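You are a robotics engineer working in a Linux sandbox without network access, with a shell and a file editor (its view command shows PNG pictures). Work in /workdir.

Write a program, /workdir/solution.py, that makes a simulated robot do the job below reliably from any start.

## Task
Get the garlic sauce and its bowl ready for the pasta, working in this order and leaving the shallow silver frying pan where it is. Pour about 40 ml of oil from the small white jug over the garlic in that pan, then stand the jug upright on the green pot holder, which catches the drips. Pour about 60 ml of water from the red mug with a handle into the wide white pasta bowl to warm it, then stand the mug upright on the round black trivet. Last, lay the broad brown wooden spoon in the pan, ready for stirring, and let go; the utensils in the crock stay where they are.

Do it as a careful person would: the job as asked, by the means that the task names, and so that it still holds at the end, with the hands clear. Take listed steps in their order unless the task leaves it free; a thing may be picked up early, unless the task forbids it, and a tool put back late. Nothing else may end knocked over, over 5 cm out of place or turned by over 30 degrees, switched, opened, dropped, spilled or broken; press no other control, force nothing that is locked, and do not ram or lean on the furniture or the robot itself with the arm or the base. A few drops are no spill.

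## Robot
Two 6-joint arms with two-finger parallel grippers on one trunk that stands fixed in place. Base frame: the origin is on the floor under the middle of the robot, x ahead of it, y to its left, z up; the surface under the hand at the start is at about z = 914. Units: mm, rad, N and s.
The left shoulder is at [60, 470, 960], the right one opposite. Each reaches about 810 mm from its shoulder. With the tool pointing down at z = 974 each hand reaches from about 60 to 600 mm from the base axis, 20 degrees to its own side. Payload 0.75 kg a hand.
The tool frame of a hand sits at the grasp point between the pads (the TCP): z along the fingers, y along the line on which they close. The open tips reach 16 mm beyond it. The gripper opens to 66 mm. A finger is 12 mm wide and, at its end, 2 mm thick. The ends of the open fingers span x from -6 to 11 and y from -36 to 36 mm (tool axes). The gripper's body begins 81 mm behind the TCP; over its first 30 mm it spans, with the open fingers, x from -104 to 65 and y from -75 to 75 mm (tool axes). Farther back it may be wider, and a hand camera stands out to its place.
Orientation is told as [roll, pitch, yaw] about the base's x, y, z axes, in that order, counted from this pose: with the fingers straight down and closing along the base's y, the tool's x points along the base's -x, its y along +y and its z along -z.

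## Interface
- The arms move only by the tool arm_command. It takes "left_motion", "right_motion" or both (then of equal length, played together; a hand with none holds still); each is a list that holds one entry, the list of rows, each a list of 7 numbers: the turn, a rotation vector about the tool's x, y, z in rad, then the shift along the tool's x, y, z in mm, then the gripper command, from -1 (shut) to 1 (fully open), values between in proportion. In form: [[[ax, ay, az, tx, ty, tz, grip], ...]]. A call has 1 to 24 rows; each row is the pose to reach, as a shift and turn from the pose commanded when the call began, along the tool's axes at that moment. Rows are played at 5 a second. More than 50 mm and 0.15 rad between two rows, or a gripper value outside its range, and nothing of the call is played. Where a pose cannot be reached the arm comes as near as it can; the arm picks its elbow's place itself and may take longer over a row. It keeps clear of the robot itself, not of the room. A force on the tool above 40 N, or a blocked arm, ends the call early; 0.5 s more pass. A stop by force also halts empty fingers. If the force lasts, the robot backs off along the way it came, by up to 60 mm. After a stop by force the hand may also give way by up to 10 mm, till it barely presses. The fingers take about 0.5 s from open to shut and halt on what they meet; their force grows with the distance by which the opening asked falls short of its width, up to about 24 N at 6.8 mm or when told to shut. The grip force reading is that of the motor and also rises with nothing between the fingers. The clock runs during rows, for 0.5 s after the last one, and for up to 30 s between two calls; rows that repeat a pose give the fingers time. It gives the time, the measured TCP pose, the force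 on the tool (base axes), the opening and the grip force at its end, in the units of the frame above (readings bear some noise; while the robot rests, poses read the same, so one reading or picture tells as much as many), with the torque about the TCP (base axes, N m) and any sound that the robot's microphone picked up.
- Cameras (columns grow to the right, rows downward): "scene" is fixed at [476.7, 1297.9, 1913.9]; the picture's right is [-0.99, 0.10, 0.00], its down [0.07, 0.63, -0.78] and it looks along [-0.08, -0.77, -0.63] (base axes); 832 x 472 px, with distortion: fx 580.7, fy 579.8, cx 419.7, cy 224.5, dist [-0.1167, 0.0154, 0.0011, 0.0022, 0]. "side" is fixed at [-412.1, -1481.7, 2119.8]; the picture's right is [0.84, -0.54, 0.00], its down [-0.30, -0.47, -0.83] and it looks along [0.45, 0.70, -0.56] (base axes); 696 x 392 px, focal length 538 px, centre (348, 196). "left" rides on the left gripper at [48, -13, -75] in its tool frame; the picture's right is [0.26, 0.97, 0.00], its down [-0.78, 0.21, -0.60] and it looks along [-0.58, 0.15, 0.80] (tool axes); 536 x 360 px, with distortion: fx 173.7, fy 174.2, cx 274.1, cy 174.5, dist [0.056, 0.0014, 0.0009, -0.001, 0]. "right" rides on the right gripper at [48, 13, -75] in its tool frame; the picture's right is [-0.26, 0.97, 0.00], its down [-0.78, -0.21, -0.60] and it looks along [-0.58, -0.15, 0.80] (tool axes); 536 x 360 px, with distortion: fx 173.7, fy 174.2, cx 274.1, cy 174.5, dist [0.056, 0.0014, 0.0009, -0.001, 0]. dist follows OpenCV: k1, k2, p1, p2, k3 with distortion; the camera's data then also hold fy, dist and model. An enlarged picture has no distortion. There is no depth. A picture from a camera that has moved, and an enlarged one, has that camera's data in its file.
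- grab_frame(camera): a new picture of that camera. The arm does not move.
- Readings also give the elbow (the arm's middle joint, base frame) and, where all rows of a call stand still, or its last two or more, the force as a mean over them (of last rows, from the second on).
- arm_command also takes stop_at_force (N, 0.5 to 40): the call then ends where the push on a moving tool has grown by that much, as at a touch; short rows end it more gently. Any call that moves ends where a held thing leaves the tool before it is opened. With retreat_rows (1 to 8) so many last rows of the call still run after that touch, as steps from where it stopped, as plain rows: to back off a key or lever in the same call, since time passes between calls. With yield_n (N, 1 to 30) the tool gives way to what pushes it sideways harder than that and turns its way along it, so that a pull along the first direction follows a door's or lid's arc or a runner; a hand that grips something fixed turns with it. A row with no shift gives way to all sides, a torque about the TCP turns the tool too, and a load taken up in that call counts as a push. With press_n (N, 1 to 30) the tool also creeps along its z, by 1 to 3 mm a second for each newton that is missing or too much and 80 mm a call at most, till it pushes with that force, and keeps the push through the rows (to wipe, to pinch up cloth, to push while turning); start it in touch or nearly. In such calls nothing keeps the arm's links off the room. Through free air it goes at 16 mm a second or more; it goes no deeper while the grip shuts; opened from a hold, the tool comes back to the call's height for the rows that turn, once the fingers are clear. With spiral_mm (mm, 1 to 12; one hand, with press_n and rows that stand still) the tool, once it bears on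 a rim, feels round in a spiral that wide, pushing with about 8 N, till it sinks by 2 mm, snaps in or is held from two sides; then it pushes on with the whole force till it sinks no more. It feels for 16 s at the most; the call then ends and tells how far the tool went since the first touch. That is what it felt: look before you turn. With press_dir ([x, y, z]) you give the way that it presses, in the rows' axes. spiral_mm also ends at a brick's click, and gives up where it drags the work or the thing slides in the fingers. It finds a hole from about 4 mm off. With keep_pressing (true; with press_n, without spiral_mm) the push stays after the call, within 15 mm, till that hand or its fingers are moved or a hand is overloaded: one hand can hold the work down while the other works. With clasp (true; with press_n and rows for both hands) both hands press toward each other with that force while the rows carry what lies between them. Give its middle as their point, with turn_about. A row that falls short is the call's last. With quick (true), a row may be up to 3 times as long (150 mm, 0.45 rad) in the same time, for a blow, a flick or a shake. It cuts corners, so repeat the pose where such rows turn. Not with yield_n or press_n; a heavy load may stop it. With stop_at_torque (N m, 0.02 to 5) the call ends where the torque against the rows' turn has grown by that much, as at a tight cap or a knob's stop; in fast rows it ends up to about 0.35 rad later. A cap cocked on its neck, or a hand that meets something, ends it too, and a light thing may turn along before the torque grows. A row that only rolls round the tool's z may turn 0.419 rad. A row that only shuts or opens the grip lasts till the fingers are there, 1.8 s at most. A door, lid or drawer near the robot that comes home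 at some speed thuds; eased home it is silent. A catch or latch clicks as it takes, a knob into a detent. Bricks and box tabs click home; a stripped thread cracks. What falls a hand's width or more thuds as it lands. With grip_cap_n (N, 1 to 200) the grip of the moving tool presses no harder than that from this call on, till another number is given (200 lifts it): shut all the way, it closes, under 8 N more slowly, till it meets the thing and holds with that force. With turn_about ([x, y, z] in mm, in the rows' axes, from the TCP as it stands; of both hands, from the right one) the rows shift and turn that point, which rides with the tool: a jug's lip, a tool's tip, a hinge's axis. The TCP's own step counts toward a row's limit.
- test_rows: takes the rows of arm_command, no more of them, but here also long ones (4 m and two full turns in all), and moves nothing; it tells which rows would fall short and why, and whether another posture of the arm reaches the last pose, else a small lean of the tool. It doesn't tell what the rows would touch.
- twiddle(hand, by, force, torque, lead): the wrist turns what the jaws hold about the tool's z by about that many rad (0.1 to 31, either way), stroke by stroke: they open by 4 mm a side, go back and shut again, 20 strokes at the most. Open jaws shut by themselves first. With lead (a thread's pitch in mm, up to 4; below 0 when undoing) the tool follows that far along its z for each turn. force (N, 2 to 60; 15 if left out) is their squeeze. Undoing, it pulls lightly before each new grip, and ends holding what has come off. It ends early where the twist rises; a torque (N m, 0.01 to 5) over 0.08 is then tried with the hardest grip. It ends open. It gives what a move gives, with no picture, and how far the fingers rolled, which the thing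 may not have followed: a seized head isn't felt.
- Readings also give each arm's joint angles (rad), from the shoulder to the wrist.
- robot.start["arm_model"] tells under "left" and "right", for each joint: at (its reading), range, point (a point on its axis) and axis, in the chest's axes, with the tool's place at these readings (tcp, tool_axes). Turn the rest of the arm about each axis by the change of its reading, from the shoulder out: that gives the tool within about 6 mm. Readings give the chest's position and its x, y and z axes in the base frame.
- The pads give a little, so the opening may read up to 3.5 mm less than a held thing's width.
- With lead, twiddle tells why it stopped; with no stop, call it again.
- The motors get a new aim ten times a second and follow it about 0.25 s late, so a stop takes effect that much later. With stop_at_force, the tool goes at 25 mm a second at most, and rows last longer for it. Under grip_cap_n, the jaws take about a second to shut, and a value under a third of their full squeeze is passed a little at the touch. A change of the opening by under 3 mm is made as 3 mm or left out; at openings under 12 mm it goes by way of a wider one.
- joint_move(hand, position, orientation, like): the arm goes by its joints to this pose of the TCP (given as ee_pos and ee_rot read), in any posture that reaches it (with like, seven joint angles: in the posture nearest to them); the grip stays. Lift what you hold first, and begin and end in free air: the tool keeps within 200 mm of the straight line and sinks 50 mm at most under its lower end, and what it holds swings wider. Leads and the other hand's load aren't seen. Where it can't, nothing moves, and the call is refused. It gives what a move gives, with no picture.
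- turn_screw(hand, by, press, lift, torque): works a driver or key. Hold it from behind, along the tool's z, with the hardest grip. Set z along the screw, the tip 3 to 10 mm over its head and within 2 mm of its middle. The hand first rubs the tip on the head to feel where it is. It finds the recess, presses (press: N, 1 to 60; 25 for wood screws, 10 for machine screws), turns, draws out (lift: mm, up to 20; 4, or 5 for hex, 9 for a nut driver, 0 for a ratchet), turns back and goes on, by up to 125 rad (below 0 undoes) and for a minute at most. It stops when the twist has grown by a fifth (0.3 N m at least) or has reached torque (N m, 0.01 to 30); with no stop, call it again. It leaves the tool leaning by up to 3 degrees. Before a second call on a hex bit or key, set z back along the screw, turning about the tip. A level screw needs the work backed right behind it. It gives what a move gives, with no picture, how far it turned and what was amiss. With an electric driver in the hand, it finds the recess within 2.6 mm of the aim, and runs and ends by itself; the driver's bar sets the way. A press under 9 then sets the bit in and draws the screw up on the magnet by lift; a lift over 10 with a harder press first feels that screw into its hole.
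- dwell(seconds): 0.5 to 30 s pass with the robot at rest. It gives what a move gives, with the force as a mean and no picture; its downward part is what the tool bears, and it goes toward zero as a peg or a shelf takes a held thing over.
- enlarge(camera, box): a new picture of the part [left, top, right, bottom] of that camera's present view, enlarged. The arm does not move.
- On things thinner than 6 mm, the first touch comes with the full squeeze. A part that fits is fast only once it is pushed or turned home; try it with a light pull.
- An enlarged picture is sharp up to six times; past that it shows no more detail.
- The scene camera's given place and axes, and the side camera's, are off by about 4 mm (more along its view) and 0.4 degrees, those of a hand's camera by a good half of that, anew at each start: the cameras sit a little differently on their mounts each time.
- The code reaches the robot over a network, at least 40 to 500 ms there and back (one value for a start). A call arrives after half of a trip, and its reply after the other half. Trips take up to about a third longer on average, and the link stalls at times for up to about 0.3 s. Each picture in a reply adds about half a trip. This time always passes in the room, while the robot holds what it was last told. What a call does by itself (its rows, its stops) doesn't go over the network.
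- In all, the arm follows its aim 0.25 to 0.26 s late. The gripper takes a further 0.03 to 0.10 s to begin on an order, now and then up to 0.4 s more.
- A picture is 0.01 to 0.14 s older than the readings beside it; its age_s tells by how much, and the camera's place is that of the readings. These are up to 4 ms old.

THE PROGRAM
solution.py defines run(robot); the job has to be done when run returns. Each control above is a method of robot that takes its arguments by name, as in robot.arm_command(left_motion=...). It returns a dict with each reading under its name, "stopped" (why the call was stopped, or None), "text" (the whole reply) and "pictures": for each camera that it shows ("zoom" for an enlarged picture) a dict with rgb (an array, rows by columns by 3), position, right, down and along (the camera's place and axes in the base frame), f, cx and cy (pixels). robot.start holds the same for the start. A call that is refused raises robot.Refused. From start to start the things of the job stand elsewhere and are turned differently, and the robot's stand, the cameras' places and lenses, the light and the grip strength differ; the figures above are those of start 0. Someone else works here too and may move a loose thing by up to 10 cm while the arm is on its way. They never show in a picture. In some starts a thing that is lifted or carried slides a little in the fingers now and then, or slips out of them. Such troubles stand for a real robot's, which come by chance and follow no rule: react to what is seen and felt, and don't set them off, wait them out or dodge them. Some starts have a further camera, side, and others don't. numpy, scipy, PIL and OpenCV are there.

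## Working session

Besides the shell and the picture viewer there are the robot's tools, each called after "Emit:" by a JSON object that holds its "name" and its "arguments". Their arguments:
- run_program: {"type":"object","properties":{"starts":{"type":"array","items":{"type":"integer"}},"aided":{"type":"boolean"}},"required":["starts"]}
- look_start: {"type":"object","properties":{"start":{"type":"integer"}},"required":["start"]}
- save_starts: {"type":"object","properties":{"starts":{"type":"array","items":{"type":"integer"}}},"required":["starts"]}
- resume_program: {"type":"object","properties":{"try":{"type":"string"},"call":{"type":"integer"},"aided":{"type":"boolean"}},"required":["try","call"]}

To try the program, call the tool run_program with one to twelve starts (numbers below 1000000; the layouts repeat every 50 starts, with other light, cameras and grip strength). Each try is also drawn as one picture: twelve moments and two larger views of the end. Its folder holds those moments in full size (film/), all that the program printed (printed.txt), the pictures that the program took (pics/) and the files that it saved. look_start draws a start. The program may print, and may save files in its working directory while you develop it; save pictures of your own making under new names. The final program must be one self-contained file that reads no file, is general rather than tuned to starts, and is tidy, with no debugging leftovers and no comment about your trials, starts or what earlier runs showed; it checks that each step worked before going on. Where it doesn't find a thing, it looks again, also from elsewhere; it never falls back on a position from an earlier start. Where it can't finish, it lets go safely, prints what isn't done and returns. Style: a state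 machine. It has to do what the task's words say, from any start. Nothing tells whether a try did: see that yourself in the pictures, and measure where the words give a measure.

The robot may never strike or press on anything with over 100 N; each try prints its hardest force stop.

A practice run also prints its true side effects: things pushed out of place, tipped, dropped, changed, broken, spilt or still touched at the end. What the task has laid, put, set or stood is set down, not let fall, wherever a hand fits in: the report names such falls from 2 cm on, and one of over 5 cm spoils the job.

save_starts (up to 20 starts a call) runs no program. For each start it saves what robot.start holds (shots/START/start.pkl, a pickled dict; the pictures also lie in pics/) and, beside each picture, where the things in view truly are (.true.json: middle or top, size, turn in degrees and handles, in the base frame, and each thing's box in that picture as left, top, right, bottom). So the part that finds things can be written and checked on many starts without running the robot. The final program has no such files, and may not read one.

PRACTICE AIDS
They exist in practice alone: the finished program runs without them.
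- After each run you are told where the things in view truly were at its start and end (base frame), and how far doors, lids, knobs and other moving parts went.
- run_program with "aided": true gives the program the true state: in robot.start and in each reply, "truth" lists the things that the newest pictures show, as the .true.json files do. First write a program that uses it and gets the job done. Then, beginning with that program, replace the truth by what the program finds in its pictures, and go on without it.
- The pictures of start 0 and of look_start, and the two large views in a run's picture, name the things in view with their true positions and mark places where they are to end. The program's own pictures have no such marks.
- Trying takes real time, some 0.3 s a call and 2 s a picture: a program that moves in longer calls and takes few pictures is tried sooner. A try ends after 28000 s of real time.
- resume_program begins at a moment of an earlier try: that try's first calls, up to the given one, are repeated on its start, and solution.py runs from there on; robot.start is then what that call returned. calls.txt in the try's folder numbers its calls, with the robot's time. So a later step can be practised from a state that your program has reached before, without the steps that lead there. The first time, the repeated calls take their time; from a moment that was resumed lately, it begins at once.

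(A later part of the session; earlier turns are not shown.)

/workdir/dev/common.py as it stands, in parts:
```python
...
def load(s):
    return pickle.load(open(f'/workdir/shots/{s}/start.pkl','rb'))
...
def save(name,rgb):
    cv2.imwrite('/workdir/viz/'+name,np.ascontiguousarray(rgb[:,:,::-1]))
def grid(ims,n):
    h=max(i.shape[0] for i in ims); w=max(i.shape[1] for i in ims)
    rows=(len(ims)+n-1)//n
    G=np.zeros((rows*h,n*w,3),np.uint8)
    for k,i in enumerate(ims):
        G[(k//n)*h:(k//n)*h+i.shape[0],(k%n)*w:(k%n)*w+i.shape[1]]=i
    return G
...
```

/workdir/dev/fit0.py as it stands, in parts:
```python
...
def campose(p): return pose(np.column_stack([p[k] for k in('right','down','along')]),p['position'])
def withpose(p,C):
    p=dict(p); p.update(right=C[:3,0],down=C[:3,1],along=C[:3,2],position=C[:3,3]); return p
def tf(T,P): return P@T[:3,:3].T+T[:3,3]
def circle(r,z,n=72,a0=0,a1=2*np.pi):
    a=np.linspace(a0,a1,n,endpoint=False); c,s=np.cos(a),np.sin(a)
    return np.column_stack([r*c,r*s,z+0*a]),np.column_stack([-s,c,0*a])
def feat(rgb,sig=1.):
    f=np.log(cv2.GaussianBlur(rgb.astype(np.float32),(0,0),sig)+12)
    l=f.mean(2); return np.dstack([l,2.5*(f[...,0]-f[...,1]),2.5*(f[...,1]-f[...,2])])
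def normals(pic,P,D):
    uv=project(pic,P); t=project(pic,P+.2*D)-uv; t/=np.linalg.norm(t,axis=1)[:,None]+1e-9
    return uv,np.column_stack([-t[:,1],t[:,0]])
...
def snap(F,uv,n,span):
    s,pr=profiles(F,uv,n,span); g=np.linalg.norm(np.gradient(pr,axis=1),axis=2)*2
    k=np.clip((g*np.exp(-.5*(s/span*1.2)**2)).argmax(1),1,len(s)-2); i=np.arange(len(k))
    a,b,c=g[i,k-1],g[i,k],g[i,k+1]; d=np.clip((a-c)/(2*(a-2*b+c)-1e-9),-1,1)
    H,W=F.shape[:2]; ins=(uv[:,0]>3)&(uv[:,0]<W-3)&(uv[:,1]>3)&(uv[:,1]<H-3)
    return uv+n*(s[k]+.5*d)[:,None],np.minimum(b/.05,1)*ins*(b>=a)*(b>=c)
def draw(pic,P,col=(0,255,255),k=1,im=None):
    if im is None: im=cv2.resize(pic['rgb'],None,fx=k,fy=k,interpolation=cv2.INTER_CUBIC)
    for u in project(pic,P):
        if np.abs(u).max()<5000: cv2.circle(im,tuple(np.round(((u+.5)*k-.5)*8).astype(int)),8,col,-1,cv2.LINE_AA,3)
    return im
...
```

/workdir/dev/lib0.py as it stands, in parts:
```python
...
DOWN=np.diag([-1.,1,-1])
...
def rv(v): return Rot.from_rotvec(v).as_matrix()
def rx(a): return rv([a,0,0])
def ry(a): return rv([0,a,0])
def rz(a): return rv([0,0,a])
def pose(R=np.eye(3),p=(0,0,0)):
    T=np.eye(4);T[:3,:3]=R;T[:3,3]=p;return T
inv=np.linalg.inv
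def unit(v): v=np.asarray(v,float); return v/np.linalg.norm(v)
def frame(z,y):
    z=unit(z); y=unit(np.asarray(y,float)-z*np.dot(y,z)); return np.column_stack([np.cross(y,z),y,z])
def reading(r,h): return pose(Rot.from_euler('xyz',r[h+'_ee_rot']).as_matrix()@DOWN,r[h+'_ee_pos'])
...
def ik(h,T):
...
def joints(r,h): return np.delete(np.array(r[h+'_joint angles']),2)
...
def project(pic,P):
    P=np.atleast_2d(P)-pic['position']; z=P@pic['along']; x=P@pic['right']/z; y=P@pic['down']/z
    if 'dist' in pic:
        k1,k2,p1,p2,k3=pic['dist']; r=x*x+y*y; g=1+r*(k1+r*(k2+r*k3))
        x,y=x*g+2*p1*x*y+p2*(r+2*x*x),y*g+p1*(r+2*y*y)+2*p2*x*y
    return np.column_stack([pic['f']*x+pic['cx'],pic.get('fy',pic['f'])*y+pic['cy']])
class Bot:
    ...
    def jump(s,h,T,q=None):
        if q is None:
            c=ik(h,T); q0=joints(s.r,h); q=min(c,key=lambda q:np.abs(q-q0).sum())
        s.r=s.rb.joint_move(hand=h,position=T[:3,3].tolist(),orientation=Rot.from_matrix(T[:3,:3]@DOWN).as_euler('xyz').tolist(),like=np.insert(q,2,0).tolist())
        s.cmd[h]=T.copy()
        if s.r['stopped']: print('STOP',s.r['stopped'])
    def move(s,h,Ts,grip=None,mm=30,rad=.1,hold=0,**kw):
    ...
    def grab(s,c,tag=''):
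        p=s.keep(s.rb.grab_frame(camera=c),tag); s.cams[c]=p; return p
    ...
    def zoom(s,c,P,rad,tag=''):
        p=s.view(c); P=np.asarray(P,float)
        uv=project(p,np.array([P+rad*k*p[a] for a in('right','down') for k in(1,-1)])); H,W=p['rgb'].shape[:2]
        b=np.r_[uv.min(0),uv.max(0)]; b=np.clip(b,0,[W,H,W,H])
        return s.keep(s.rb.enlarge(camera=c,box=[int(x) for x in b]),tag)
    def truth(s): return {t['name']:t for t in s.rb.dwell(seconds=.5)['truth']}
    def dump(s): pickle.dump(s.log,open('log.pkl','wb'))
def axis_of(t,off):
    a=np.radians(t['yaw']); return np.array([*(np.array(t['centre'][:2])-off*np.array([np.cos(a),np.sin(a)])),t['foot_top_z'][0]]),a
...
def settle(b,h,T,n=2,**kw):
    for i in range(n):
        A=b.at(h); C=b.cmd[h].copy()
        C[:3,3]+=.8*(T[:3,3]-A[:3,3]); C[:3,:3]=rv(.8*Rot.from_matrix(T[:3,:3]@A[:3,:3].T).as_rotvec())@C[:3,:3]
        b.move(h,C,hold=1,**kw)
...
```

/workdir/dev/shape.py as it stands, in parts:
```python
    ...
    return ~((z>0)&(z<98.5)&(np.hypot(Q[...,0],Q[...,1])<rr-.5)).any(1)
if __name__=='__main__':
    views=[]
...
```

View /workdir/viz/a.png

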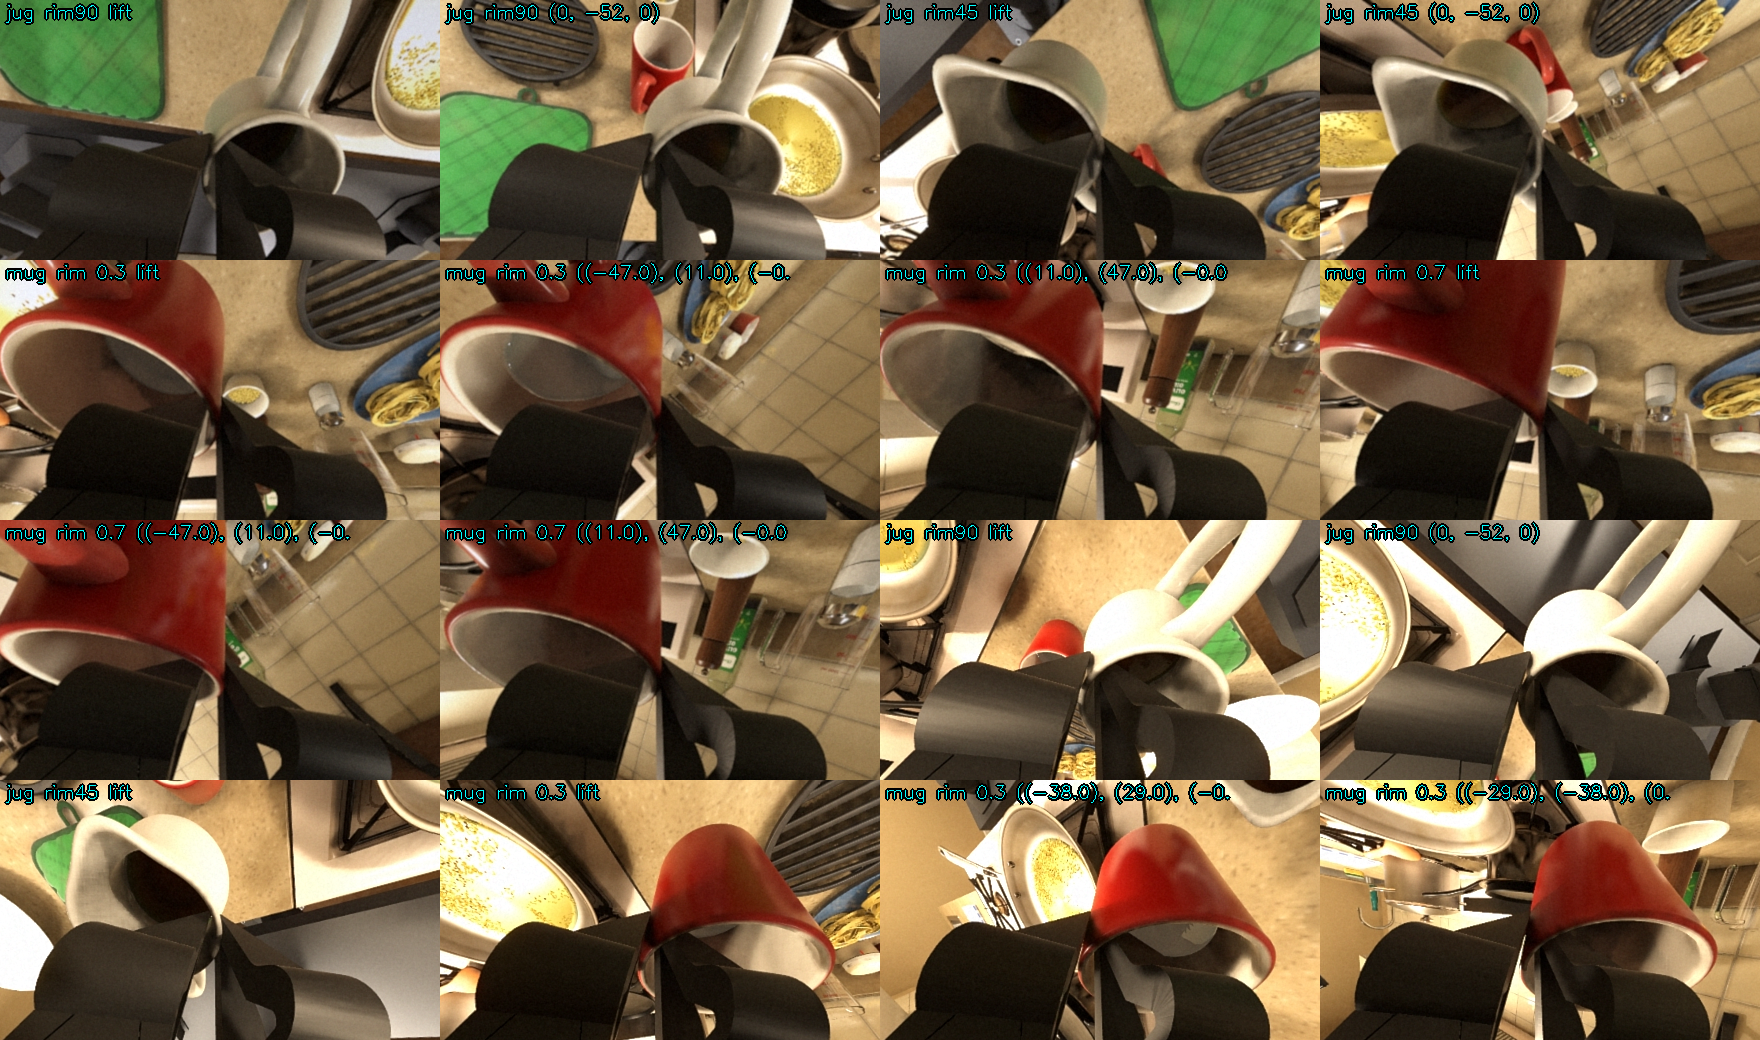

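```bash
cd /workdir/dev; cat > e4.py <<'E'
def run(robot):
    b=Bot(robot); h='left'; T=b.truth()
    C=robot.start['pictures']['scene']['position']; P=np.array([470,430,1130.]); v=unit(P-C)
    for grip in (0,):
      b.move(h,b.cmd[h],grip=grip)
      for k in (0,1):
        done=False
        for a in np.radians([0,20,-20,40,-40,60,-60,80,-80]):
          for s in (1,-1):
            z=rv(v*a)@unit(np.cross(v,Z))*1.; z=z if z[0]>0 else -z
            R=frame(z,s*v if k else s*np.cross(v,z))
            if not done and ik(h,pose(R,P)) and z[2]<.1:
                b.jump(h,pose(R,P)); settle(b,h,pose(R,P),2); b.zoom('scene',P-90*z,130,'grip'); done=True
    b.move(h,b.cmd[h],grip=1)
    rng=np.random.default_rng(1); n=0
    while n<14:
        p=np.array([rng.uniform(300,560),rng.uniform(50,450),rng.uniform(1130,1230)]); az=np.arctan2(p[1]-470,p[0]-60)
        R=rz(az)@ry(-rng.uniform(0,1.1))@rx(rng.uniform(-.5,.5))@DOWN@rz(rng.uniform(-2.9,2.9))
        q=ik(h,pose(R,p))
        if not q or (R@[-.58,.15,.8])[2]>-.6: continue
        try: b.jump(h,pose(R,p))
        except robot.Refused: continue
        b.grab(h,'wide'); n+=1
    b.dump()
E
cat lib0.py e4.py > ../solution.py
```

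```text
(no output)
```

Emit:
{"name": "run_program", "arguments": {"starts": [3,17]}}

```text
start 3: the program crashed; ended at 1 s after 1 calls; force stops 0; side effects: none; picture: runs/008_start3/film.png
truly, at the start (base frame, mm): milk jug middle [357.0, 157.0, 964.0], turned -165.0 degrees; frying pan middle [429.0, -192.0, 978.0], turned -118.0 degrees; pot holder middle [410.0, 330.0, 920.0], turned -90.0 degrees; mug middle [535.0, 180.0, 961.0], turned -178.0 degrees; pasta bowl middle [408.0, 608.0, 936.0], turned -95.0 degrees; trivet middle [610.0, 330.0, 923.0], turned -90.0 degrees; wooden spoon middle [588.0, -494.0, 943.0], turned -90.0 degrees; burner grate middle [472.0, -538.0, 922.0], turned -90.0 degrees; front right burner knob middle [303.0, -519.0, 838.0], turned to 0.0 degrees (shut 0.0, open 165.0); back right burner knob middle [303.0, -619.0, 838.0], turned to 0.0 degrees (shut 0.0, open 165.0); oven knob middle [303.0, -317.0, 838.0], turned to 0.0 degrees (shut 0.0, open 265.0); stock pot lid middle [699.0, -538.0, 1094.0], turned 0.0 degrees; back left burner knob middle [303.0, -15.0, 838.0], turned to 0.0 degrees (shut 0.0, open 165.0); stock pot middle [699.0, -538.0, 1003.0], turned 0.0 degrees
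truly, at the end (base frame, mm): milk jug middle [357.0, 157.0, 964.0], turned -165.0 degrees; frying pan middle [429.0, -192.0, 978.0], turned -118.0 degrees; pot holder middle [410.0, 330.0, 920.0], turned -90.0 degrees; mug middle [535.0, 180.0, 961.0], turned -178.0 degrees; pasta bowl middle [408.0, 608.0, 936.0], turned -95.0 degrees; trivet middle [610.0, 330.0, 923.0], turned -90.0 degrees; wooden spoon middle [588.0, -494.0, 943.0], turned -90.0 degrees; burner grate middle [472.0, -538.0, 922.0], turned -90.0 degrees; front right burner knob middle [303.0, -519.0, 838.0], turned to 0.0 degrees (shut 0.0, open 165.0); back right burner knob middle [303.0, -619.0, 838.0], turned to 0.0 degrees (shut 0.0, open 165.0); oven knob middle [303.0, -317.0, 838.0], turned to 0.0 degrees (shut 0.0, open 265.0); stock pot lid middle [699.0, -538.0, 1094.0], turned 0.0 degrees; back left burner knob middle [303.0, -15.0, 838.0], turned to 0.0 degrees (shut 0.0, open 165.0); stock pot middle [699.0, -538.0, 1003.0], turned 0.0 degrees
truly, parts that move: front right burner knob turns from 0 (shut) to 165 (open) degrees: 0 at the start, 0 to 0 on the way, 0 at the end; back right burner knob turns from 0 (shut) to 165 (open) degrees: 0 at the start, 0 to 0 on the way, 0 at the end; oven knob turns from 0 (shut) to 265 (open) degrees: 0 at the start, 0 to 0 on the way, 0 at the end; back left burner knob turns from 0 (shut) to 165 (open) degrees: 0 at the start, 0 to 0 on the way, 0 at the end
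Traceback (most recent call last):
  File "solution.py", line 170, in run
    b=Bot(robot); h='left'; T=b.truth()
                              ~~~~~~~^^
  File "solution.py", line 92, in truth
    def truth(s): return {t['name']:t for t in s.rb.dwell(seconds=.5)['truth']}
                                               ~~~~~~~~~~~~~~~~~~~~~~^^^^^^^^^
KeyError: 'truth'

start 17: the program crashed; ended at 1 s after 1 calls; force stops 0; side effects: none; picture: runs/008_start17/film.png
truly, at the start (base frame, mm): milk jug middle [318.0, 163.0, 964.0], turned -153.0 degrees; frying pan middle [379.0, -192.0, 978.0], turned -118.0 degrees; pot holder middle [360.0, 330.0, 920.0], turned -90.0 degrees; mug middle [467.0, 156.0, 961.0], turned -2.0 degrees; pasta bowl middle [349.0, 568.0, 936.0], turned -100.0 degrees; trivet middle [560.0, 330.0, 923.0], turned -90.0 degrees; wooden spoon middle [538.0, -494.0, 943.0], turned -90.0 degrees; burner grate middle [422.0, -538.0, 922.0], turned -90.0 degrees; front right burner knob middle [253.0, -519.0, 838.0], turned to 0.0 degrees (shut 0.0, open 165.0); back right burner knob middle [253.0, -619.0, 838.0], turned to 0.0 degrees (shut 0.0, open 165.0); oven knob middle [253.0, -317.0, 838.0], turned to 0.0 degrees (shut 0.0, open 265.0); stock pot lid middle [649.0, -538.0, 1094.0], turned 0.0 degrees; stock pot middle [649.0, -538.0, 1003.0], turned 0.0 degrees; back left burner knob middle [253.0, -15.0, 838.0], turned to 0.0 degrees (shut 0.0, open 165.0); burner grate middle [422.0, -100.0, 922.0], turned -90.0 degrees; burner grate middle [646.0, -538.0, 922.0], turned 90.0 degrees
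truly, at the end (base frame, mm): milk jug middle [318.0, 163.0, 964.0], turned -153.0 degrees; frying pan middle [379.0, -192.0, 978.0], turned -118.0 degrees; pot holder middle [360.0, 330.0, 920.0], turned -90.0 degrees; mug middle [467.0, 156.0, 961.0], turned -2.0 degrees; pasta bowl middle [349.0, 568.0, 936.0], turned -100.0 degrees; trivet middle [560.0, 330.0, 923.0], turned -90.0 degrees; wooden spoon middle [538.0, -494.0, 943.0], turned -90.0 degrees; burner grate middle [422.0, -538.0, 922.0], turned -90.0 degrees; front right burner knob middle [253.0, -519.0, 838.0], turned to 0.0 degrees (shut 0.0, open 165.0); back right burner knob middle [253.0, -619.0, 838.0], turned to 0.0 degrees (shut 0.0, open 165.0); oven knob middle [253.0, -317.0, 838.0], turned to 0.0 degrees (shut 0.0, open 265.0); stock pot lid middle [649.0, -538.0, 1094.0], turned 0.0 degrees; stock pot middle [649.0, -538.0, 1003.0], turned 0.0 degrees; back left burner knob middle [253.0, -15.0, 838.0], turned to 0.0 degrees (shut 0.0, open 165.0); burner grate middle [422.0, -100.0, 922.0], turned -90.0 degrees; burner grate middle [646.0, -538.0, 922.0], turned 90.0 degrees
truly, parts that move: front right burner knob turns from 0 (shut) to 165 (open) degrees: 0 at the start, 0 to 0 on the way, 0 at the end; back right burner knob turns from 0 (shut) to 165 (open) degrees: 0 at the start, 0 to 0 on the way, 0 at the end; oven knob turns from 0 (shut) to 265 (open) degrees: 0 at the start, 0 to 0 on the way, 0 at the end; back left burner knob turns from 0 (shut) to 165 (open) degrees: 0 at the start, 0 to 0 on the way, 0 at the end
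Traceback (most recent call last):
  File "solution.py", line 170, in run
    b=Bot(robot); h='left'; T=b.truth()
                              ~~~~~~~^^
  File "solution.py", line 92, in truth
    def truth(s): return {t['name']:t for t in s.rb.dwell(seconds=.5)['truth']}
                                               ~~~~~~~~~~~~~~~~~~~~~~^^^^^^^^^
KeyError: 'truth'
```

```bash
cd /workdir/dev; cat >> common.py <<'E'
def dlog(d): return pickle.load(open(glob.glob('/workdir/runs/'+d+'/log.pkl')[0],'rb'))
E
python3 -c "
from fit0 import *
L=dlog('008_start3'); G=[]
for k in (0,1):
    l=L[k]; T=reading(l['read'],'left'); U,W=np.meshgrid(np.arange(-220,30,.3),np.arange(-120,120,.3))
    P=np.column_stack([0*U.ravel(),W.ravel(),U.ravel()]) if k==0 else np.column_stack([W.ravel(),0*U.ravel(),U.ravel()])
    uv=project(l['pic'],tf(T,P)).astype(np.float32).reshape(*U.shape,2); im=cv2.remap(l['pic']['rgb'],uv[...,0],uv[...,1],cv2.INTER_CUBIC)
    im=(255*(im/255.)**.55).astype(np.uint8)
    for g in range(-220,30,20): cv2.line(im,(int((g+220)/.3),0),(int((g+220)/.3),900),(0,255,255) if g%100 else (255,0,255),1)
    for g in range(-120,120,20): cv2.line(im,(0,int((g+120)/.3)),(900,int((g+120)/.3)),(0,255,255) if g%100 else (255,0,255),1)
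    G.append(im)
save('a.png',grid(G,2))"
```

```text
Traceback (most recent call last):
  File "<string>", line 3, in <module>
    L=dlog('008_start3'); G=[]
  File "/workdir/dev/common.py", line 34, in dlog
    def dlog(d): return pickle.load(open(glob.glob('/workdir/runs/'+d+'/log.pkl')[0],'rb'))
                                         ~~~~~~~~~~~~~~~~~~~~~~~~~~~~~~~~~~~~~~~~^^^
IndexError: list index out of range
```

View /workdir/viz/a.png

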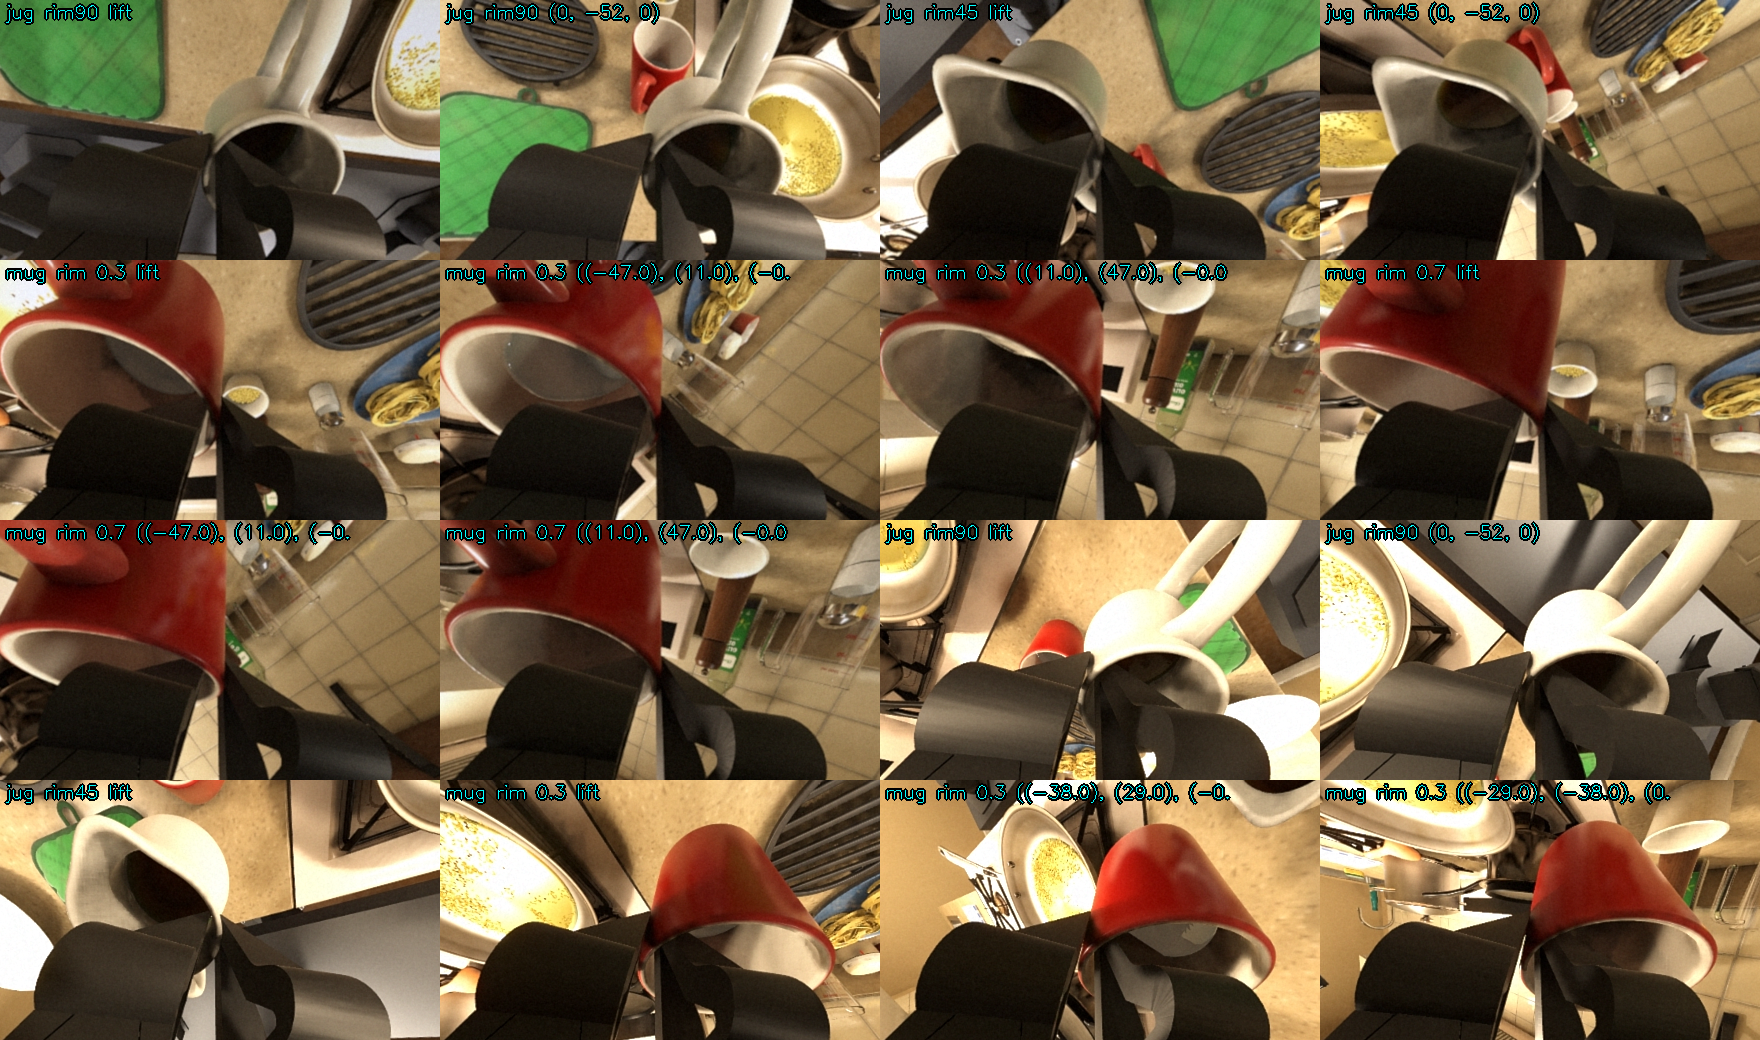

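Emit:
{"name": "run_program", "arguments": {"starts": [3,17], "aided": true}}

```text
start 3: the program ran to its end; ended at 53 s after 39 calls; force stops 0; side effects: none; picture: runs/009_start3/film.png
truly, at the start (base frame, mm): milk jug middle [357.0, 157.0, 964.0], turned -165.0 degrees; frying pan middle [429.0, -192.0, 978.0], turned -118.0 degrees; pot holder middle [410.0, 330.0, 920.0], turned -90.0 degrees; mug middle [535.0, 180.0, 961.0], turned -178.0 degrees; pasta bowl middle [408.0, 608.0, 936.0], turned -95.0 degrees; trivet middle [610.0, 330.0, 923.0], turned -90.0 degrees; wooden spoon middle [588.0, -494.0, 943.0], turned -90.0 degrees; burner grate middle [472.0, -538.0, 922.0], turned -90.0 degrees; front right burner knob middle [303.0, -519.0, 838.0], turned to 0.0 degrees (shut 0.0, open 165.0); back right burner knob middle [303.0, -619.0, 838.0], turned to 0.0 degrees (shut 0.0, open 165.0); oven knob middle [303.0, -317.0, 838.0], turned to 0.0 degrees (shut 0.0, open 265.0); stock pot lid middle [699.0, -538.0, 1094.0], turned 0.0 degrees; back left burner knob middle [303.0, -15.0, 838.0], turned to 0.0 degrees (shut 0.0, open 165.0); stock pot middle [699.0, -538.0, 1003.0], turned 0.0 degrees
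truly, at the end (base frame, mm): milk jug middle [357.0, 157.0, 964.0], turned -165.0 degrees; frying pan middle [429.0, -192.0, 978.0], turned -118.0 degrees; pot holder middle [410.0, 330.0, 920.0], turned -90.0 degrees; mug middle [535.0, 180.0, 961.0], turned -178.0 degrees; pasta bowl middle [408.0, 608.0, 936.0], turned -95.0 degrees; trivet middle [610.0, 330.0, 923.0], turned -90.0 degrees; wooden spoon middle [588.0, -494.0, 943.0], turned -90.0 degrees; burner grate middle [472.0, -538.0, 922.0], turned -90.0 degrees; front right burner knob middle [303.0, -519.0, 838.0], turned to 0.0 degrees (shut 0.0, open 165.0); fettuccine nest middle [753.0, 425.0, 937.0], turned 10.0 degrees; salt shaker middle [770.0, 275.0, 958.0], turned -90.0 degrees; back right burner knob middle [303.0, -619.0, 838.0], turned to 0.0 degrees (shut 0.0, open 165.0); oven knob middle [303.0, -317.0, 838.0], turned to 0.0 degrees (shut 0.0, open 265.0); fettuccine nest middle [823.0, 384.0, 937.0], turned -90.0 degrees; garlic dish middle [720.0, 150.0, 937.0], turned -90.0 degrees; blue plate middle [800.0, 425.0, 922.0], turned -90.0 degrees
truly, parts that move: front right burner knob turns from 0 (shut) to 165 (open) degrees: 0 at the start, 0 to 0 on the way, 0 at the end; back right burner knob turns from 0 (shut) to 165 (open) degrees: 0 at the start, 0 to 0 on the way, 0 at the end; oven knob turns from 0 (shut) to 265 (open) degrees: 0 at the start, 0 to 0 on the way, 0 at the end; back left burner knob turns from 0 (shut) to 165 (open) degrees: 0 at the start, 0 to 0 on the way, 0 at the end; top drawer slides from 0 (shut) to 575 (open) mm: 0 at the start, 0 to 0 on the way, 0 at the end; front left burner knob turns from 0 (shut) to 165 (open) degrees: 0 at the start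, 0 to 0 on the way, 0 at the end

start 17: the program ran to its end; ended at 59 s after 39 calls; force stops 0; side effects: none; picture: runs/009_start17/film.png
truly, at the start (base frame, mm): milk jug middle [318.0, 163.0, 964.0], turned -153.0 degrees; frying pan middle [379.0, -192.0, 978.0], turned -118.0 degrees; pot holder middle [360.0, 330.0, 920.0], turned -90.0 degrees; mug middle [467.0, 156.0, 961.0], turned -2.0 degrees; pasta bowl middle [349.0, 568.0, 936.0], turned -100.0 degrees; trivet middle [560.0, 330.0, 923.0], turned -90.0 degrees; wooden spoon middle [538.0, -494.0, 943.0], turned -90.0 degrees; burner grate middle [422.0, -538.0, 922.0], turned -90.0 degrees; front right burner knob middle [253.0, -519.0, 838.0], turned to 0.0 degrees (shut 0.0, open 165.0); back right burner knob middle [253.0, -619.0, 838.0], turned to 0.0 degrees (shut 0.0, open 165.0); oven knob middle [253.0, -317.0, 838.0], turned to 0.0 degrees (shut 0.0, open 265.0); stock pot lid middle [649.0, -538.0, 1094.0], turned 0.0 degrees; stock pot middle [649.0, -538.0, 1003.0], turned 0.0 degrees; back left burner knob middle [253.0, -15.0, 838.0], turned to 0.0 degrees (shut 0.0, open 165.0); burner grate middle [422.0, -100.0, 922.0], turned -90.0 degrees; burner grate middle [646.0, -538.0, 922.0], turned 90.0 degrees
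truly, at the end (base frame, mm): milk jug middle [318.0, 163.0, 964.0], turned -153.0 degrees; frying pan middle [379.0, -192.0, 978.0], turned -118.0 degrees; pot holder middle [360.0, 330.0, 920.0], turned -90.0 degrees; mug middle [467.0, 156.0, 961.0], turned -2.0 degrees; pasta bowl middle [349.0, 568.0, 936.0], turned -100.0 degrees; trivet middle [560.0, 330.0, 923.0], turned -90.0 degrees; wooden spoon middle [538.0, -494.0, 943.0], turned -90.0 degrees; burner grate middle [422.0, -538.0, 922.0], turned -90.0 degrees; salt shaker middle [720.0, 275.0, 958.0], turned -90.0 degrees; fettuccine nest middle [703.0, 425.0, 937.0], turned 10.0 degrees; front right burner knob middle [253.0, -519.0, 838.0], turned to 0.0 degrees (shut 0.0, open 165.0); fettuccine nest middle [773.0, 384.0, 937.0], turned -90.0 degrees; blue plate middle [750.0, 425.0, 922.0], turned -90.0 degrees; back right burner knob middle [253.0, -619.0, 838.0], turned to 0.0 degrees (shut 0.0, open 165.0); oven knob middle [253.0, -317.0, 838.0], turned to 0.0 degrees (shut 0.0, open 265.0); garlic dish middle [670.0, 150.0, 937.0], turned -90.0 degrees
truly, parts that move: front right burner knob turns from 0 (shut) to 165 (open) degrees: 0 at the start, 0 to 0 on the way, 0 at the end; back right burner knob turns from 0 (shut) to 165 (open) degrees: 0 at the start, 0 to 0 on the way, 0 at the end; oven knob turns from 0 (shut) to 265 (open) degrees: 0 at the start, 0 to 0 on the way, 0 at the end; back left burner knob turns from 0 (shut) to 165 (open) degrees: 0 at the start, 0 to 0 on the way, 0 at the end; top drawer slides from 0 (shut) to 575 (open) mm: 0 at the start, 0 to 0 on the way, 0 at the end; front left burner knob turns from 0 (shut) to 165 (open) degrees: 0 at the start,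 0 to 0 on the way, 0 at the end
```

```bash
cd /workdir/dev; python3 -c "
from fit0 import *
L=dlog('009_start3'); G=[]
for k in (0,1):
    l=L[k]; T=reading(l['read'],'left'); U,W=np.meshgrid(np.arange(-220,30,.35),np.arange(-120,120,.35))
    P=np.column_stack([0*U.ravel(),W.ravel(),U.ravel()]) if k==0 else np.column_stack([W.ravel(),0*U.ravel(),U.ravel()])
    uv=project(l['pic'],tf(T,P)).astype(np.float32).reshape(*U.shape,2); im=cv2.remap(l['pic']['rgb'],uv[...,0],uv[...,1],cv2.INTER_CUBIC)
    im=(255*(im/255.)**.55).astype(np.uint8)
    for g in range(-220,30,20): cv2.line(im,(int((g+220)/.35),0),(int((g+220)/.35),900),(0,255,255) if g%100 else (255,0,255),1)
    for g in range(-120,120,20): cv2.line(im,(0,int((g+120)/.35)),(900,int((g+120)/.35)),(0,255,255) if g%100 else (255,0,255),1)
    G.append(im)
save('g.png',grid(G,2))"
```

```text
(no output)
```

View /workdir/viz/g.png

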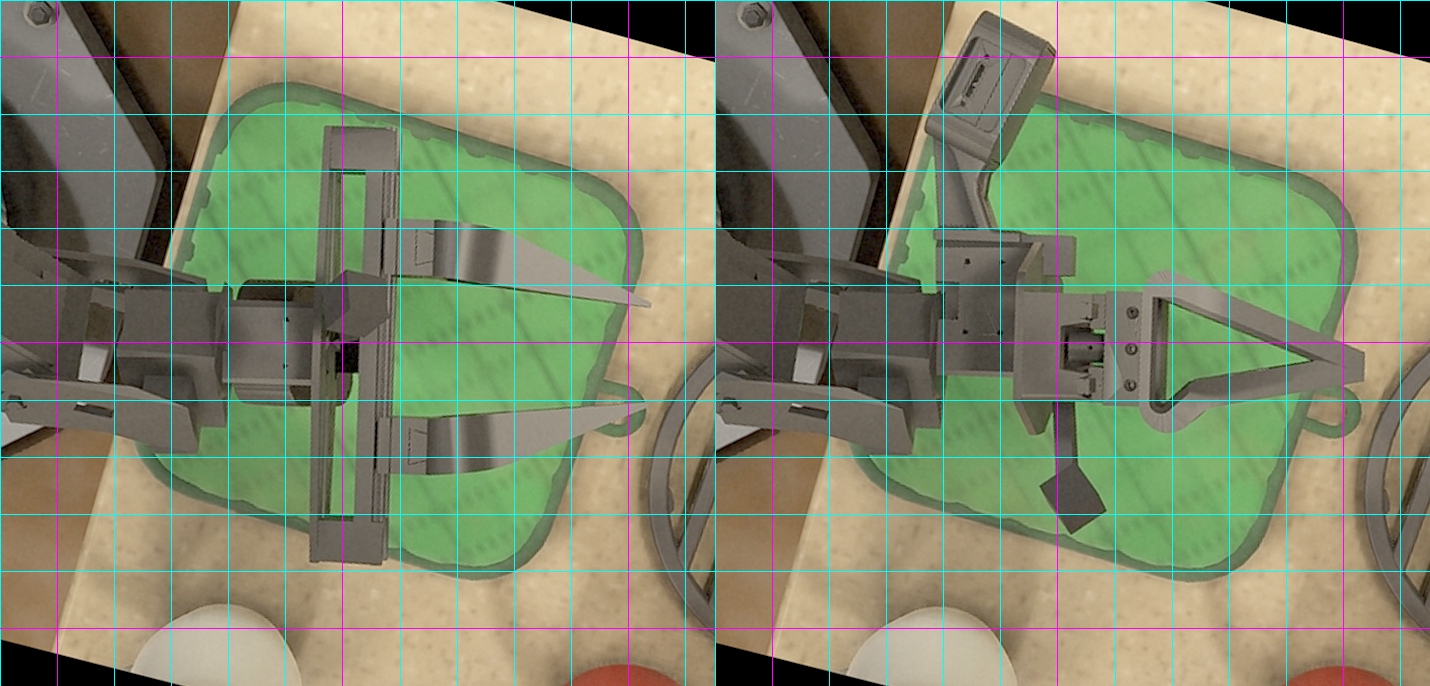

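```bash
cd /workdir/dev; cat > circ.py <<'E'
from fit0 import *
def off(s): return np.array(truth(s)['frying pan']['centre'])-[429,-192,978]
def model(T,o,g):
    """edges of known things; g = pan x,y,r,z, bowl r,z, trivet r,z"""
    out={}
    def put(n,c,r,z,k): P,D=circle(r,z,k); out[n]=(P+[c[0],c[1],0],D)
    put('pan',np.array(g[:2])+o[:2],g[2],g[3],90); put('bowl',T['pasta bowl']['centre'],g[4],g[5],80); put('trivet',T['trivet']['centre'],g[6],g[7],60)
    M,a=axis_of(T['mug'],19); put('mug',M,38,1009,30); J,a=axis_of(T['milk jug'],17)
    P,D=circle(30.3,1013.5,20,a-2.2,a+2.2); out['jug']=(P+[J[0],J[1],0],D)
    t=T['pot holder']; a=np.radians(t['yaw']); R=rz(a); u=np.linspace(-55,55,10); P=[];D=[]
    for k in range(4):
        Rk=R@rz(k*np.pi/2); P.append(np.column_stack([u,0*u+g[8],0*u+920])@Rk.T+R@[0,g[9],0]+[*t['centre'][:2],0]); D.append(np.tile(Rk[:,0],(10,1)))
    out['holder']=(np.vstack(P),np.vstack(D))
    return out
def cam(pic,x):
    C=campose(pic); return withpose(pic,pose(rv(x[:3])@C[:3,:3],C[:3,3]+x[3:]))
if __name__=='__main__':
    g=np.array([477,-103,132,983,114,958,90,929,90,-10.]); V=[]
    for s in (1,2,3,4,7,8,13,14,18,22,23,24,25,29,6,39):
        for c in ('scene','side'):
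            p=load(s)['pictures'][c]; V.append([p,feat(p['rgb'],.7),truth(s),off(s),np.zeros(6)])
    for span in (6,5,4,3,2,2,1.5):
        A=[]
        for v in V:
            p,F,T,o,x=v; cat=lambda g:[np.vstack(a) for a in zip(*model(T,o,g).values())]
            P,D=cat(g); uv,n=normals(cam(p,x),P,D); e,w=snap(F,uv,n,span)
            f=lambda x,P:np.r_[((project(cam(p,x),P)-e)*n).sum(1)*w,x[:3]/.004,x[3:]/3]
            r=least_squares(f,x,args=(P,),loss='cauchy',f_scale=span/5,x_scale=[.004]*3+[3]*3); v[4]=r.x
            Jg=np.column_stack([(f(r.x,cat(g+.1*np.eye(10)[i])[0])-r.fun)/.1 for i in range(10)]); Jx=np.column_stack([(f(r.x+1e-4*np.eye(6)[i],P)-r.fun)/1e-4 for i in range(6)])
            W=1/np.sqrt(1+(r.fun/(span/5))**2); W[-6:]=1; Jg*=W[:,None];Jx*=W[:,None]; Pj=np.eye(len(W))-Jx@np.linalg.pinv(Jx); A.append((Pj@Jg,Pj@(r.fun*W)))
        g-=np.linalg.lstsq(np.vstack([a for a,b in A]),np.concatenate([b for a,b in A]),rcond=None)[0]; print(g)
    X=np.array([v[4] for v in V]); print(np.degrees(X[:,:3].std(0)),X[:,3:].std(0),X[:,3:].mean(0))
E
python3 circ.py
```

```text
[ 477.38 -102.48  133.24  977.9   115.9   958.86   89.74  927.75   92.64  -11.84]
[ 477.28 -102.78  133.75  976.85  116.31  958.47   89.83  927.8    93.28  -12.13]
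[ 477.2  -103.04  133.94  976.6   116.36  958.36   89.85  928.02   93.43  -12.21]
[ 477.12 -103.12  134.02  976.42  116.36  958.35   89.86  928.22   93.47  -12.29]
[ 477.1  -103.15  134.11  976.32  116.36  958.31   89.84  928.34   93.51  -12.32]
[ 477.06 -103.11  134.15  976.27  116.35  958.22   89.82  928.4    93.53  -12.34]
[ 477.04 -103.03  134.24  976.26  116.33  958.11   89.8   928.41   93.51  -12.33]
[0.23 0.19 0.18] [4.51 4.58 6.59] [ 1.97  0.06 -2.4 ]
```

```bash
cd /workdir/dev; cat > herr.py <<'E'
from circ import *
g=np.array([477,-103,133,977,115.5,958,89.8,928.4,92.5,-11])
def truepose(p,T,o,names=None):
    F=feat(p['rgb'],1.); M=model(T,o,g); P,D=[np.vstack(a) for a in zip(*[v for k,v in M.items() if names is None or k in names])]
    d=P-p['position']; ok=d@p['along']>.45*np.linalg.norm(d,axis=1); P,D=P[ok],D[ok]
    F2=feat(p['rgb'],1.8); gx=cv2.Sobel(F2,cv2.CV_32F,1,0)/8; gy=cv2.Sobel(F2,cv2.CV_32F,0,1)/8; uv0,n=normals(p,P,D); H,W=F.shape[:2]
    dark=cv2.dilate((cv2.GaussianBlur(p['rgb'],(0,0),3).max(2)<40).astype(np.uint8),np.ones((3,3)))
    rng=np.random.default_rng(0); arm=p['along']*90
    def score(x):
        uv=np.round(project(cam(p,x),P)).astype(int); k=(uv>=0).all(1)&(uv<[W,H]).all(1); u,v=uv[k].T
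        return (np.minimum(np.linalg.norm(gx[v,u]*n[k,:1]+gy[v,u]*n[k,1:],axis=1),.08)-np.minimum(np.linalg.norm(gx[v,u]*n[k,1:]-gy[v,u]*n[k,:1],axis=1),.08)).sum()
    X=rng.normal(size=(2500,6))*([.06]*3+[5]*3); X[:,3:]-=np.cross(X[:,:3],arm)
    for it in range(6):
        S=np.array([score(x) for x in X]); E=X[np.argsort(-S)[:20]]; X=np.vstack([E,np.repeat(E,25,0)+rng.normal(size=(500,6))*([.015]*3+[3]*3)*.75**it])
    x=E[0]
    for span in (4,3,2,2):
        uv,n=normals(cam(p,x),P,D); e,w=snap(F,uv,n,span)
        r=least_squares(lambda x:np.r_[((project(cam(p,x),P)-e)*n).sum(1)*w,x[:3]/.2,x[3:]/30],x,loss='cauchy',f_scale=.5,x_scale=[.004]*3+[3]*3); x=r.x
    sd=np.sqrt(np.diag(inv(r.jac.T@r.jac)))*.7
    return x,np.degrees(sd[:3].max()),((np.abs(r.fun[:-6])<.7)&(w>.5)).sum(),P
if __name__=='__main__':
  out=[];G=[]
  for s in (3,17):
    for l in dlog(f'009_start{s}')[2:]:
        p=l['pic']; x,sd,k,P=truepose(p,truth(s),off(s)); A=reading(l['read'],'left'); B=campose(cam(p,x))@inv(campose(p))@A
        w=Rot.from_matrix(A[:3,:3].T@B[:3,:3]).as_rotvec()
        print(s,joints(l['read'],'left').round(1),'rot world',np.degrees(x[:3]).round(1),'tool',np.degrees(w).round(1),'tcp',(B-A)[:3,3].round(0),'sd %.2f'%sd,k)
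        out.append((s,joints(l['read'],'left'),A,B,sd,k,p)); G.append(cv2.resize(draw(cam(p,x),P),None,fx=.6,fy=.6,interpolation=cv2.INTER_AREA))
  pickle.dump(out,open('herr.pkl','wb')); save('g.png',grid(G[::2],5))
E
python3 herr.py
```

```text
3 [ 0.8  0.2  0.9  0.   1.8 -2.8] rot world [ 1.  -1.3  0.9] tool [ 1.7  0.8 -0.4] tcp [-5. -5.  9.] sd 0.60 39
3 [ 0.8  0.1  1.2 -0.2  1.  -2.3] rot world [-1.4  3.6 -0.1] tool [-0.7 -3.1 -2.2] tcp [11. -4.  7.] sd 0.42 67
3 [ 0.8 -0.1  1.3 -0.2  1.9 -2. ] rot world [-2.6  4.  -0.1] tool [-0.9 -4.7  0.1] tcp [9. 8. 5.] sd 0.41 43
3 [ 0.3  0.3  0.7 -0.3  1.9  1.7] rot world [-0.4 -1.2  1. ] tool [ 0.9  0.1 -1.3] tcp [0. 6. 3.] sd 0.52 56
3 [0.2 0.  1.2 0.1 1.6 0.7] rot world [ 0.5 -1.9  1.1] tool [ 0.3 -2.1 -0.6] tcp [-0.  2. -2.] sd 0.35 65
3 [ 0.3  0.   1.3 -0.2  1.  -2.3] rot world [ 0.5 -2.1  0.4] tool [-0.6  2.1  0.2] tcp [-6. -5.  7.] sd 0.23 116
3 [0.3 0.1 1.3 0.4 1.3 1.9] rot world [ 0.8 -0.4  1.2] tool [ 0.8 -1.  -0.6] tcp [ 1. -1. -5.] sd 0.17 85
3 [ 0.3 -0.4  1.9 -0.   0.8  2.1] rot world [ 0.1 -1.2  0.8] tool [ 1.4 -0.3 -0.3] tcp [ 0. -0. -1.] sd 0.25 71
3 [ 0.6 -0.4  1.9  0.3  0.7 -3. ] rot world [ 0.3 -0.1  0.4] tool [ 0.5  0.  -0.1] tcp [-3. -6.  2.] sd 0.28 68
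3 [ 0.3  0.1  1.1  0.1  1.6 -2.6] rot world [ 0.3 -0.9  1.4] tool [ 0.4  1.3 -1. ] tcp [-1. -5. -2.] sd 0.22 87
3 [ 0.7 -0.1  1.4  0.5  1.3 -2.9] rot world [ 1.4 -2.6  0.4] tool [2.3 1.3 1.4] tcp [-9. -5.  3.] sd 0.70 28
3 [ 0.5 -0.4  1.9  0.5  1.   1.7] rot world [ 0.9 -1.   1.1] tool [ 1.1 -1.3  0.2] tcp [ 0. -2. -6.] sd 0.19 81
3 [ 0.9 -0.1  1.5  0.1  1.2 -2.7] rot world [ 1.  -2.2 -0.5] tool [1.3 1.1 1.8] tcp [-5. -3.  6.] sd 0.53 32
3 [ 0.4  0.   1.4 -0.7  1.  -2.9] rot world [-0.8 -1.4 -0.5] tool [-0.2  1.5 -0.8] tcp [-2.  1.  1.] sd 0.18 99
17 [ 0.8  0.2  0.9  0.   1.8 -2.8] rot world [ 5.4 -4.  -0.4] tool [6.3 1.  2.3] tcp [ 4. -7.  1.] sd 0.30 93
17 [ 0.8  0.1  1.2 -0.2  1.  -2.3] rot world [ 5.4 -4.3 -1.6] tool [2.8 2.2 6.2] tcp [  4. -10.   2.] sd 0.26 67
17 [ 0.8 -0.1  1.3 -0.2  1.9 -2. ] rot world [ 5.1 -4.2 -1.3] tool [2.8 5.9 1.6] tcp [ 8. -4.  2.] sd 0.22 87
17 [ 0.3  0.3  0.7 -0.3  1.9  1.7] rot world [ 5.3 -2.1  0.2] tool [ 2.1 -5.2  0.7] tcp [-9.  4. 10.] sd 0.38 60
17 [0.2 0.  1.2 0.1 1.6 0.7] rot world [ 6.9 -0.6 -0.3] tool [-5.3 -3.7  2.7] tcp [ 6.  7. -1.] sd 0.53 69
17 [ 0.3  0.   1.3 -0.2  1.  -2.3] rot world [ 8.4 -0.1 -3. ] tool [3.1 1.5 8.2] tcp [ 10. -13.   5.] sd 0.37 80
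17 [0.3 0.1 1.3 0.4 1.3 1.9] rot world [ 7.2 -2.3 -2. ] tool [ 0.5 -6.1  5. ] tcp [-1. -0. -9.] sd 0.22 81
17 [ 0.3 -0.4  1.9 -0.1  0.8  2.1] rot world [ 8.  -2.2 -2.1] tool [ 1.9 -3.6  7.5] tcp [-1. -3. -2.] sd 0.36 79
17 [ 0.6 -0.4  1.9  0.3  0.7 -3. ] rot world [ 6.7 -5.3 -2.6] tool [ 3.6 -0.1  8.2] tcp [-8. -7. -6.] sd 0.18 100
17 [ 0.3  0.1  1.1  0.1  1.6 -2.6] rot world [ 7.  -1.1 -0.7] tool [6.2 2.1 2.7] tcp [ 5. -3. -3.] sd 0.20 124
17 [ 0.7 -0.   1.4  0.5  1.3 -2.9] rot world [ 6.7 -2.8 -0.3] tool [ 6.7 -1.7  2.2] tcp [  4. -10.  -2.] sd 0.40 52
17 [ 0.5 -0.4  1.9  0.4  1.   1.7] rot world [ 6.5 -3.9 -3. ] tool [-0.4 -4.2  7. ] tcp [ -4.   4. -10.] sd 0.26 76
17 [ 0.9 -0.1  1.5  0.1  1.1 -2.7] rot world [ 5.6 -5.7 -2.4] tool [5.4 1.2 6.2] tcp [ 0. -7. -1.] sd 0.20 71
17 [ 0.4  0.   1.4 -0.7  1.  -2.9] rot world [ 6.9 -1.9 -1.6] tool [4.1 1.9 5.8] tcp [ 1. -9. 11.] sd 0.41 80
```

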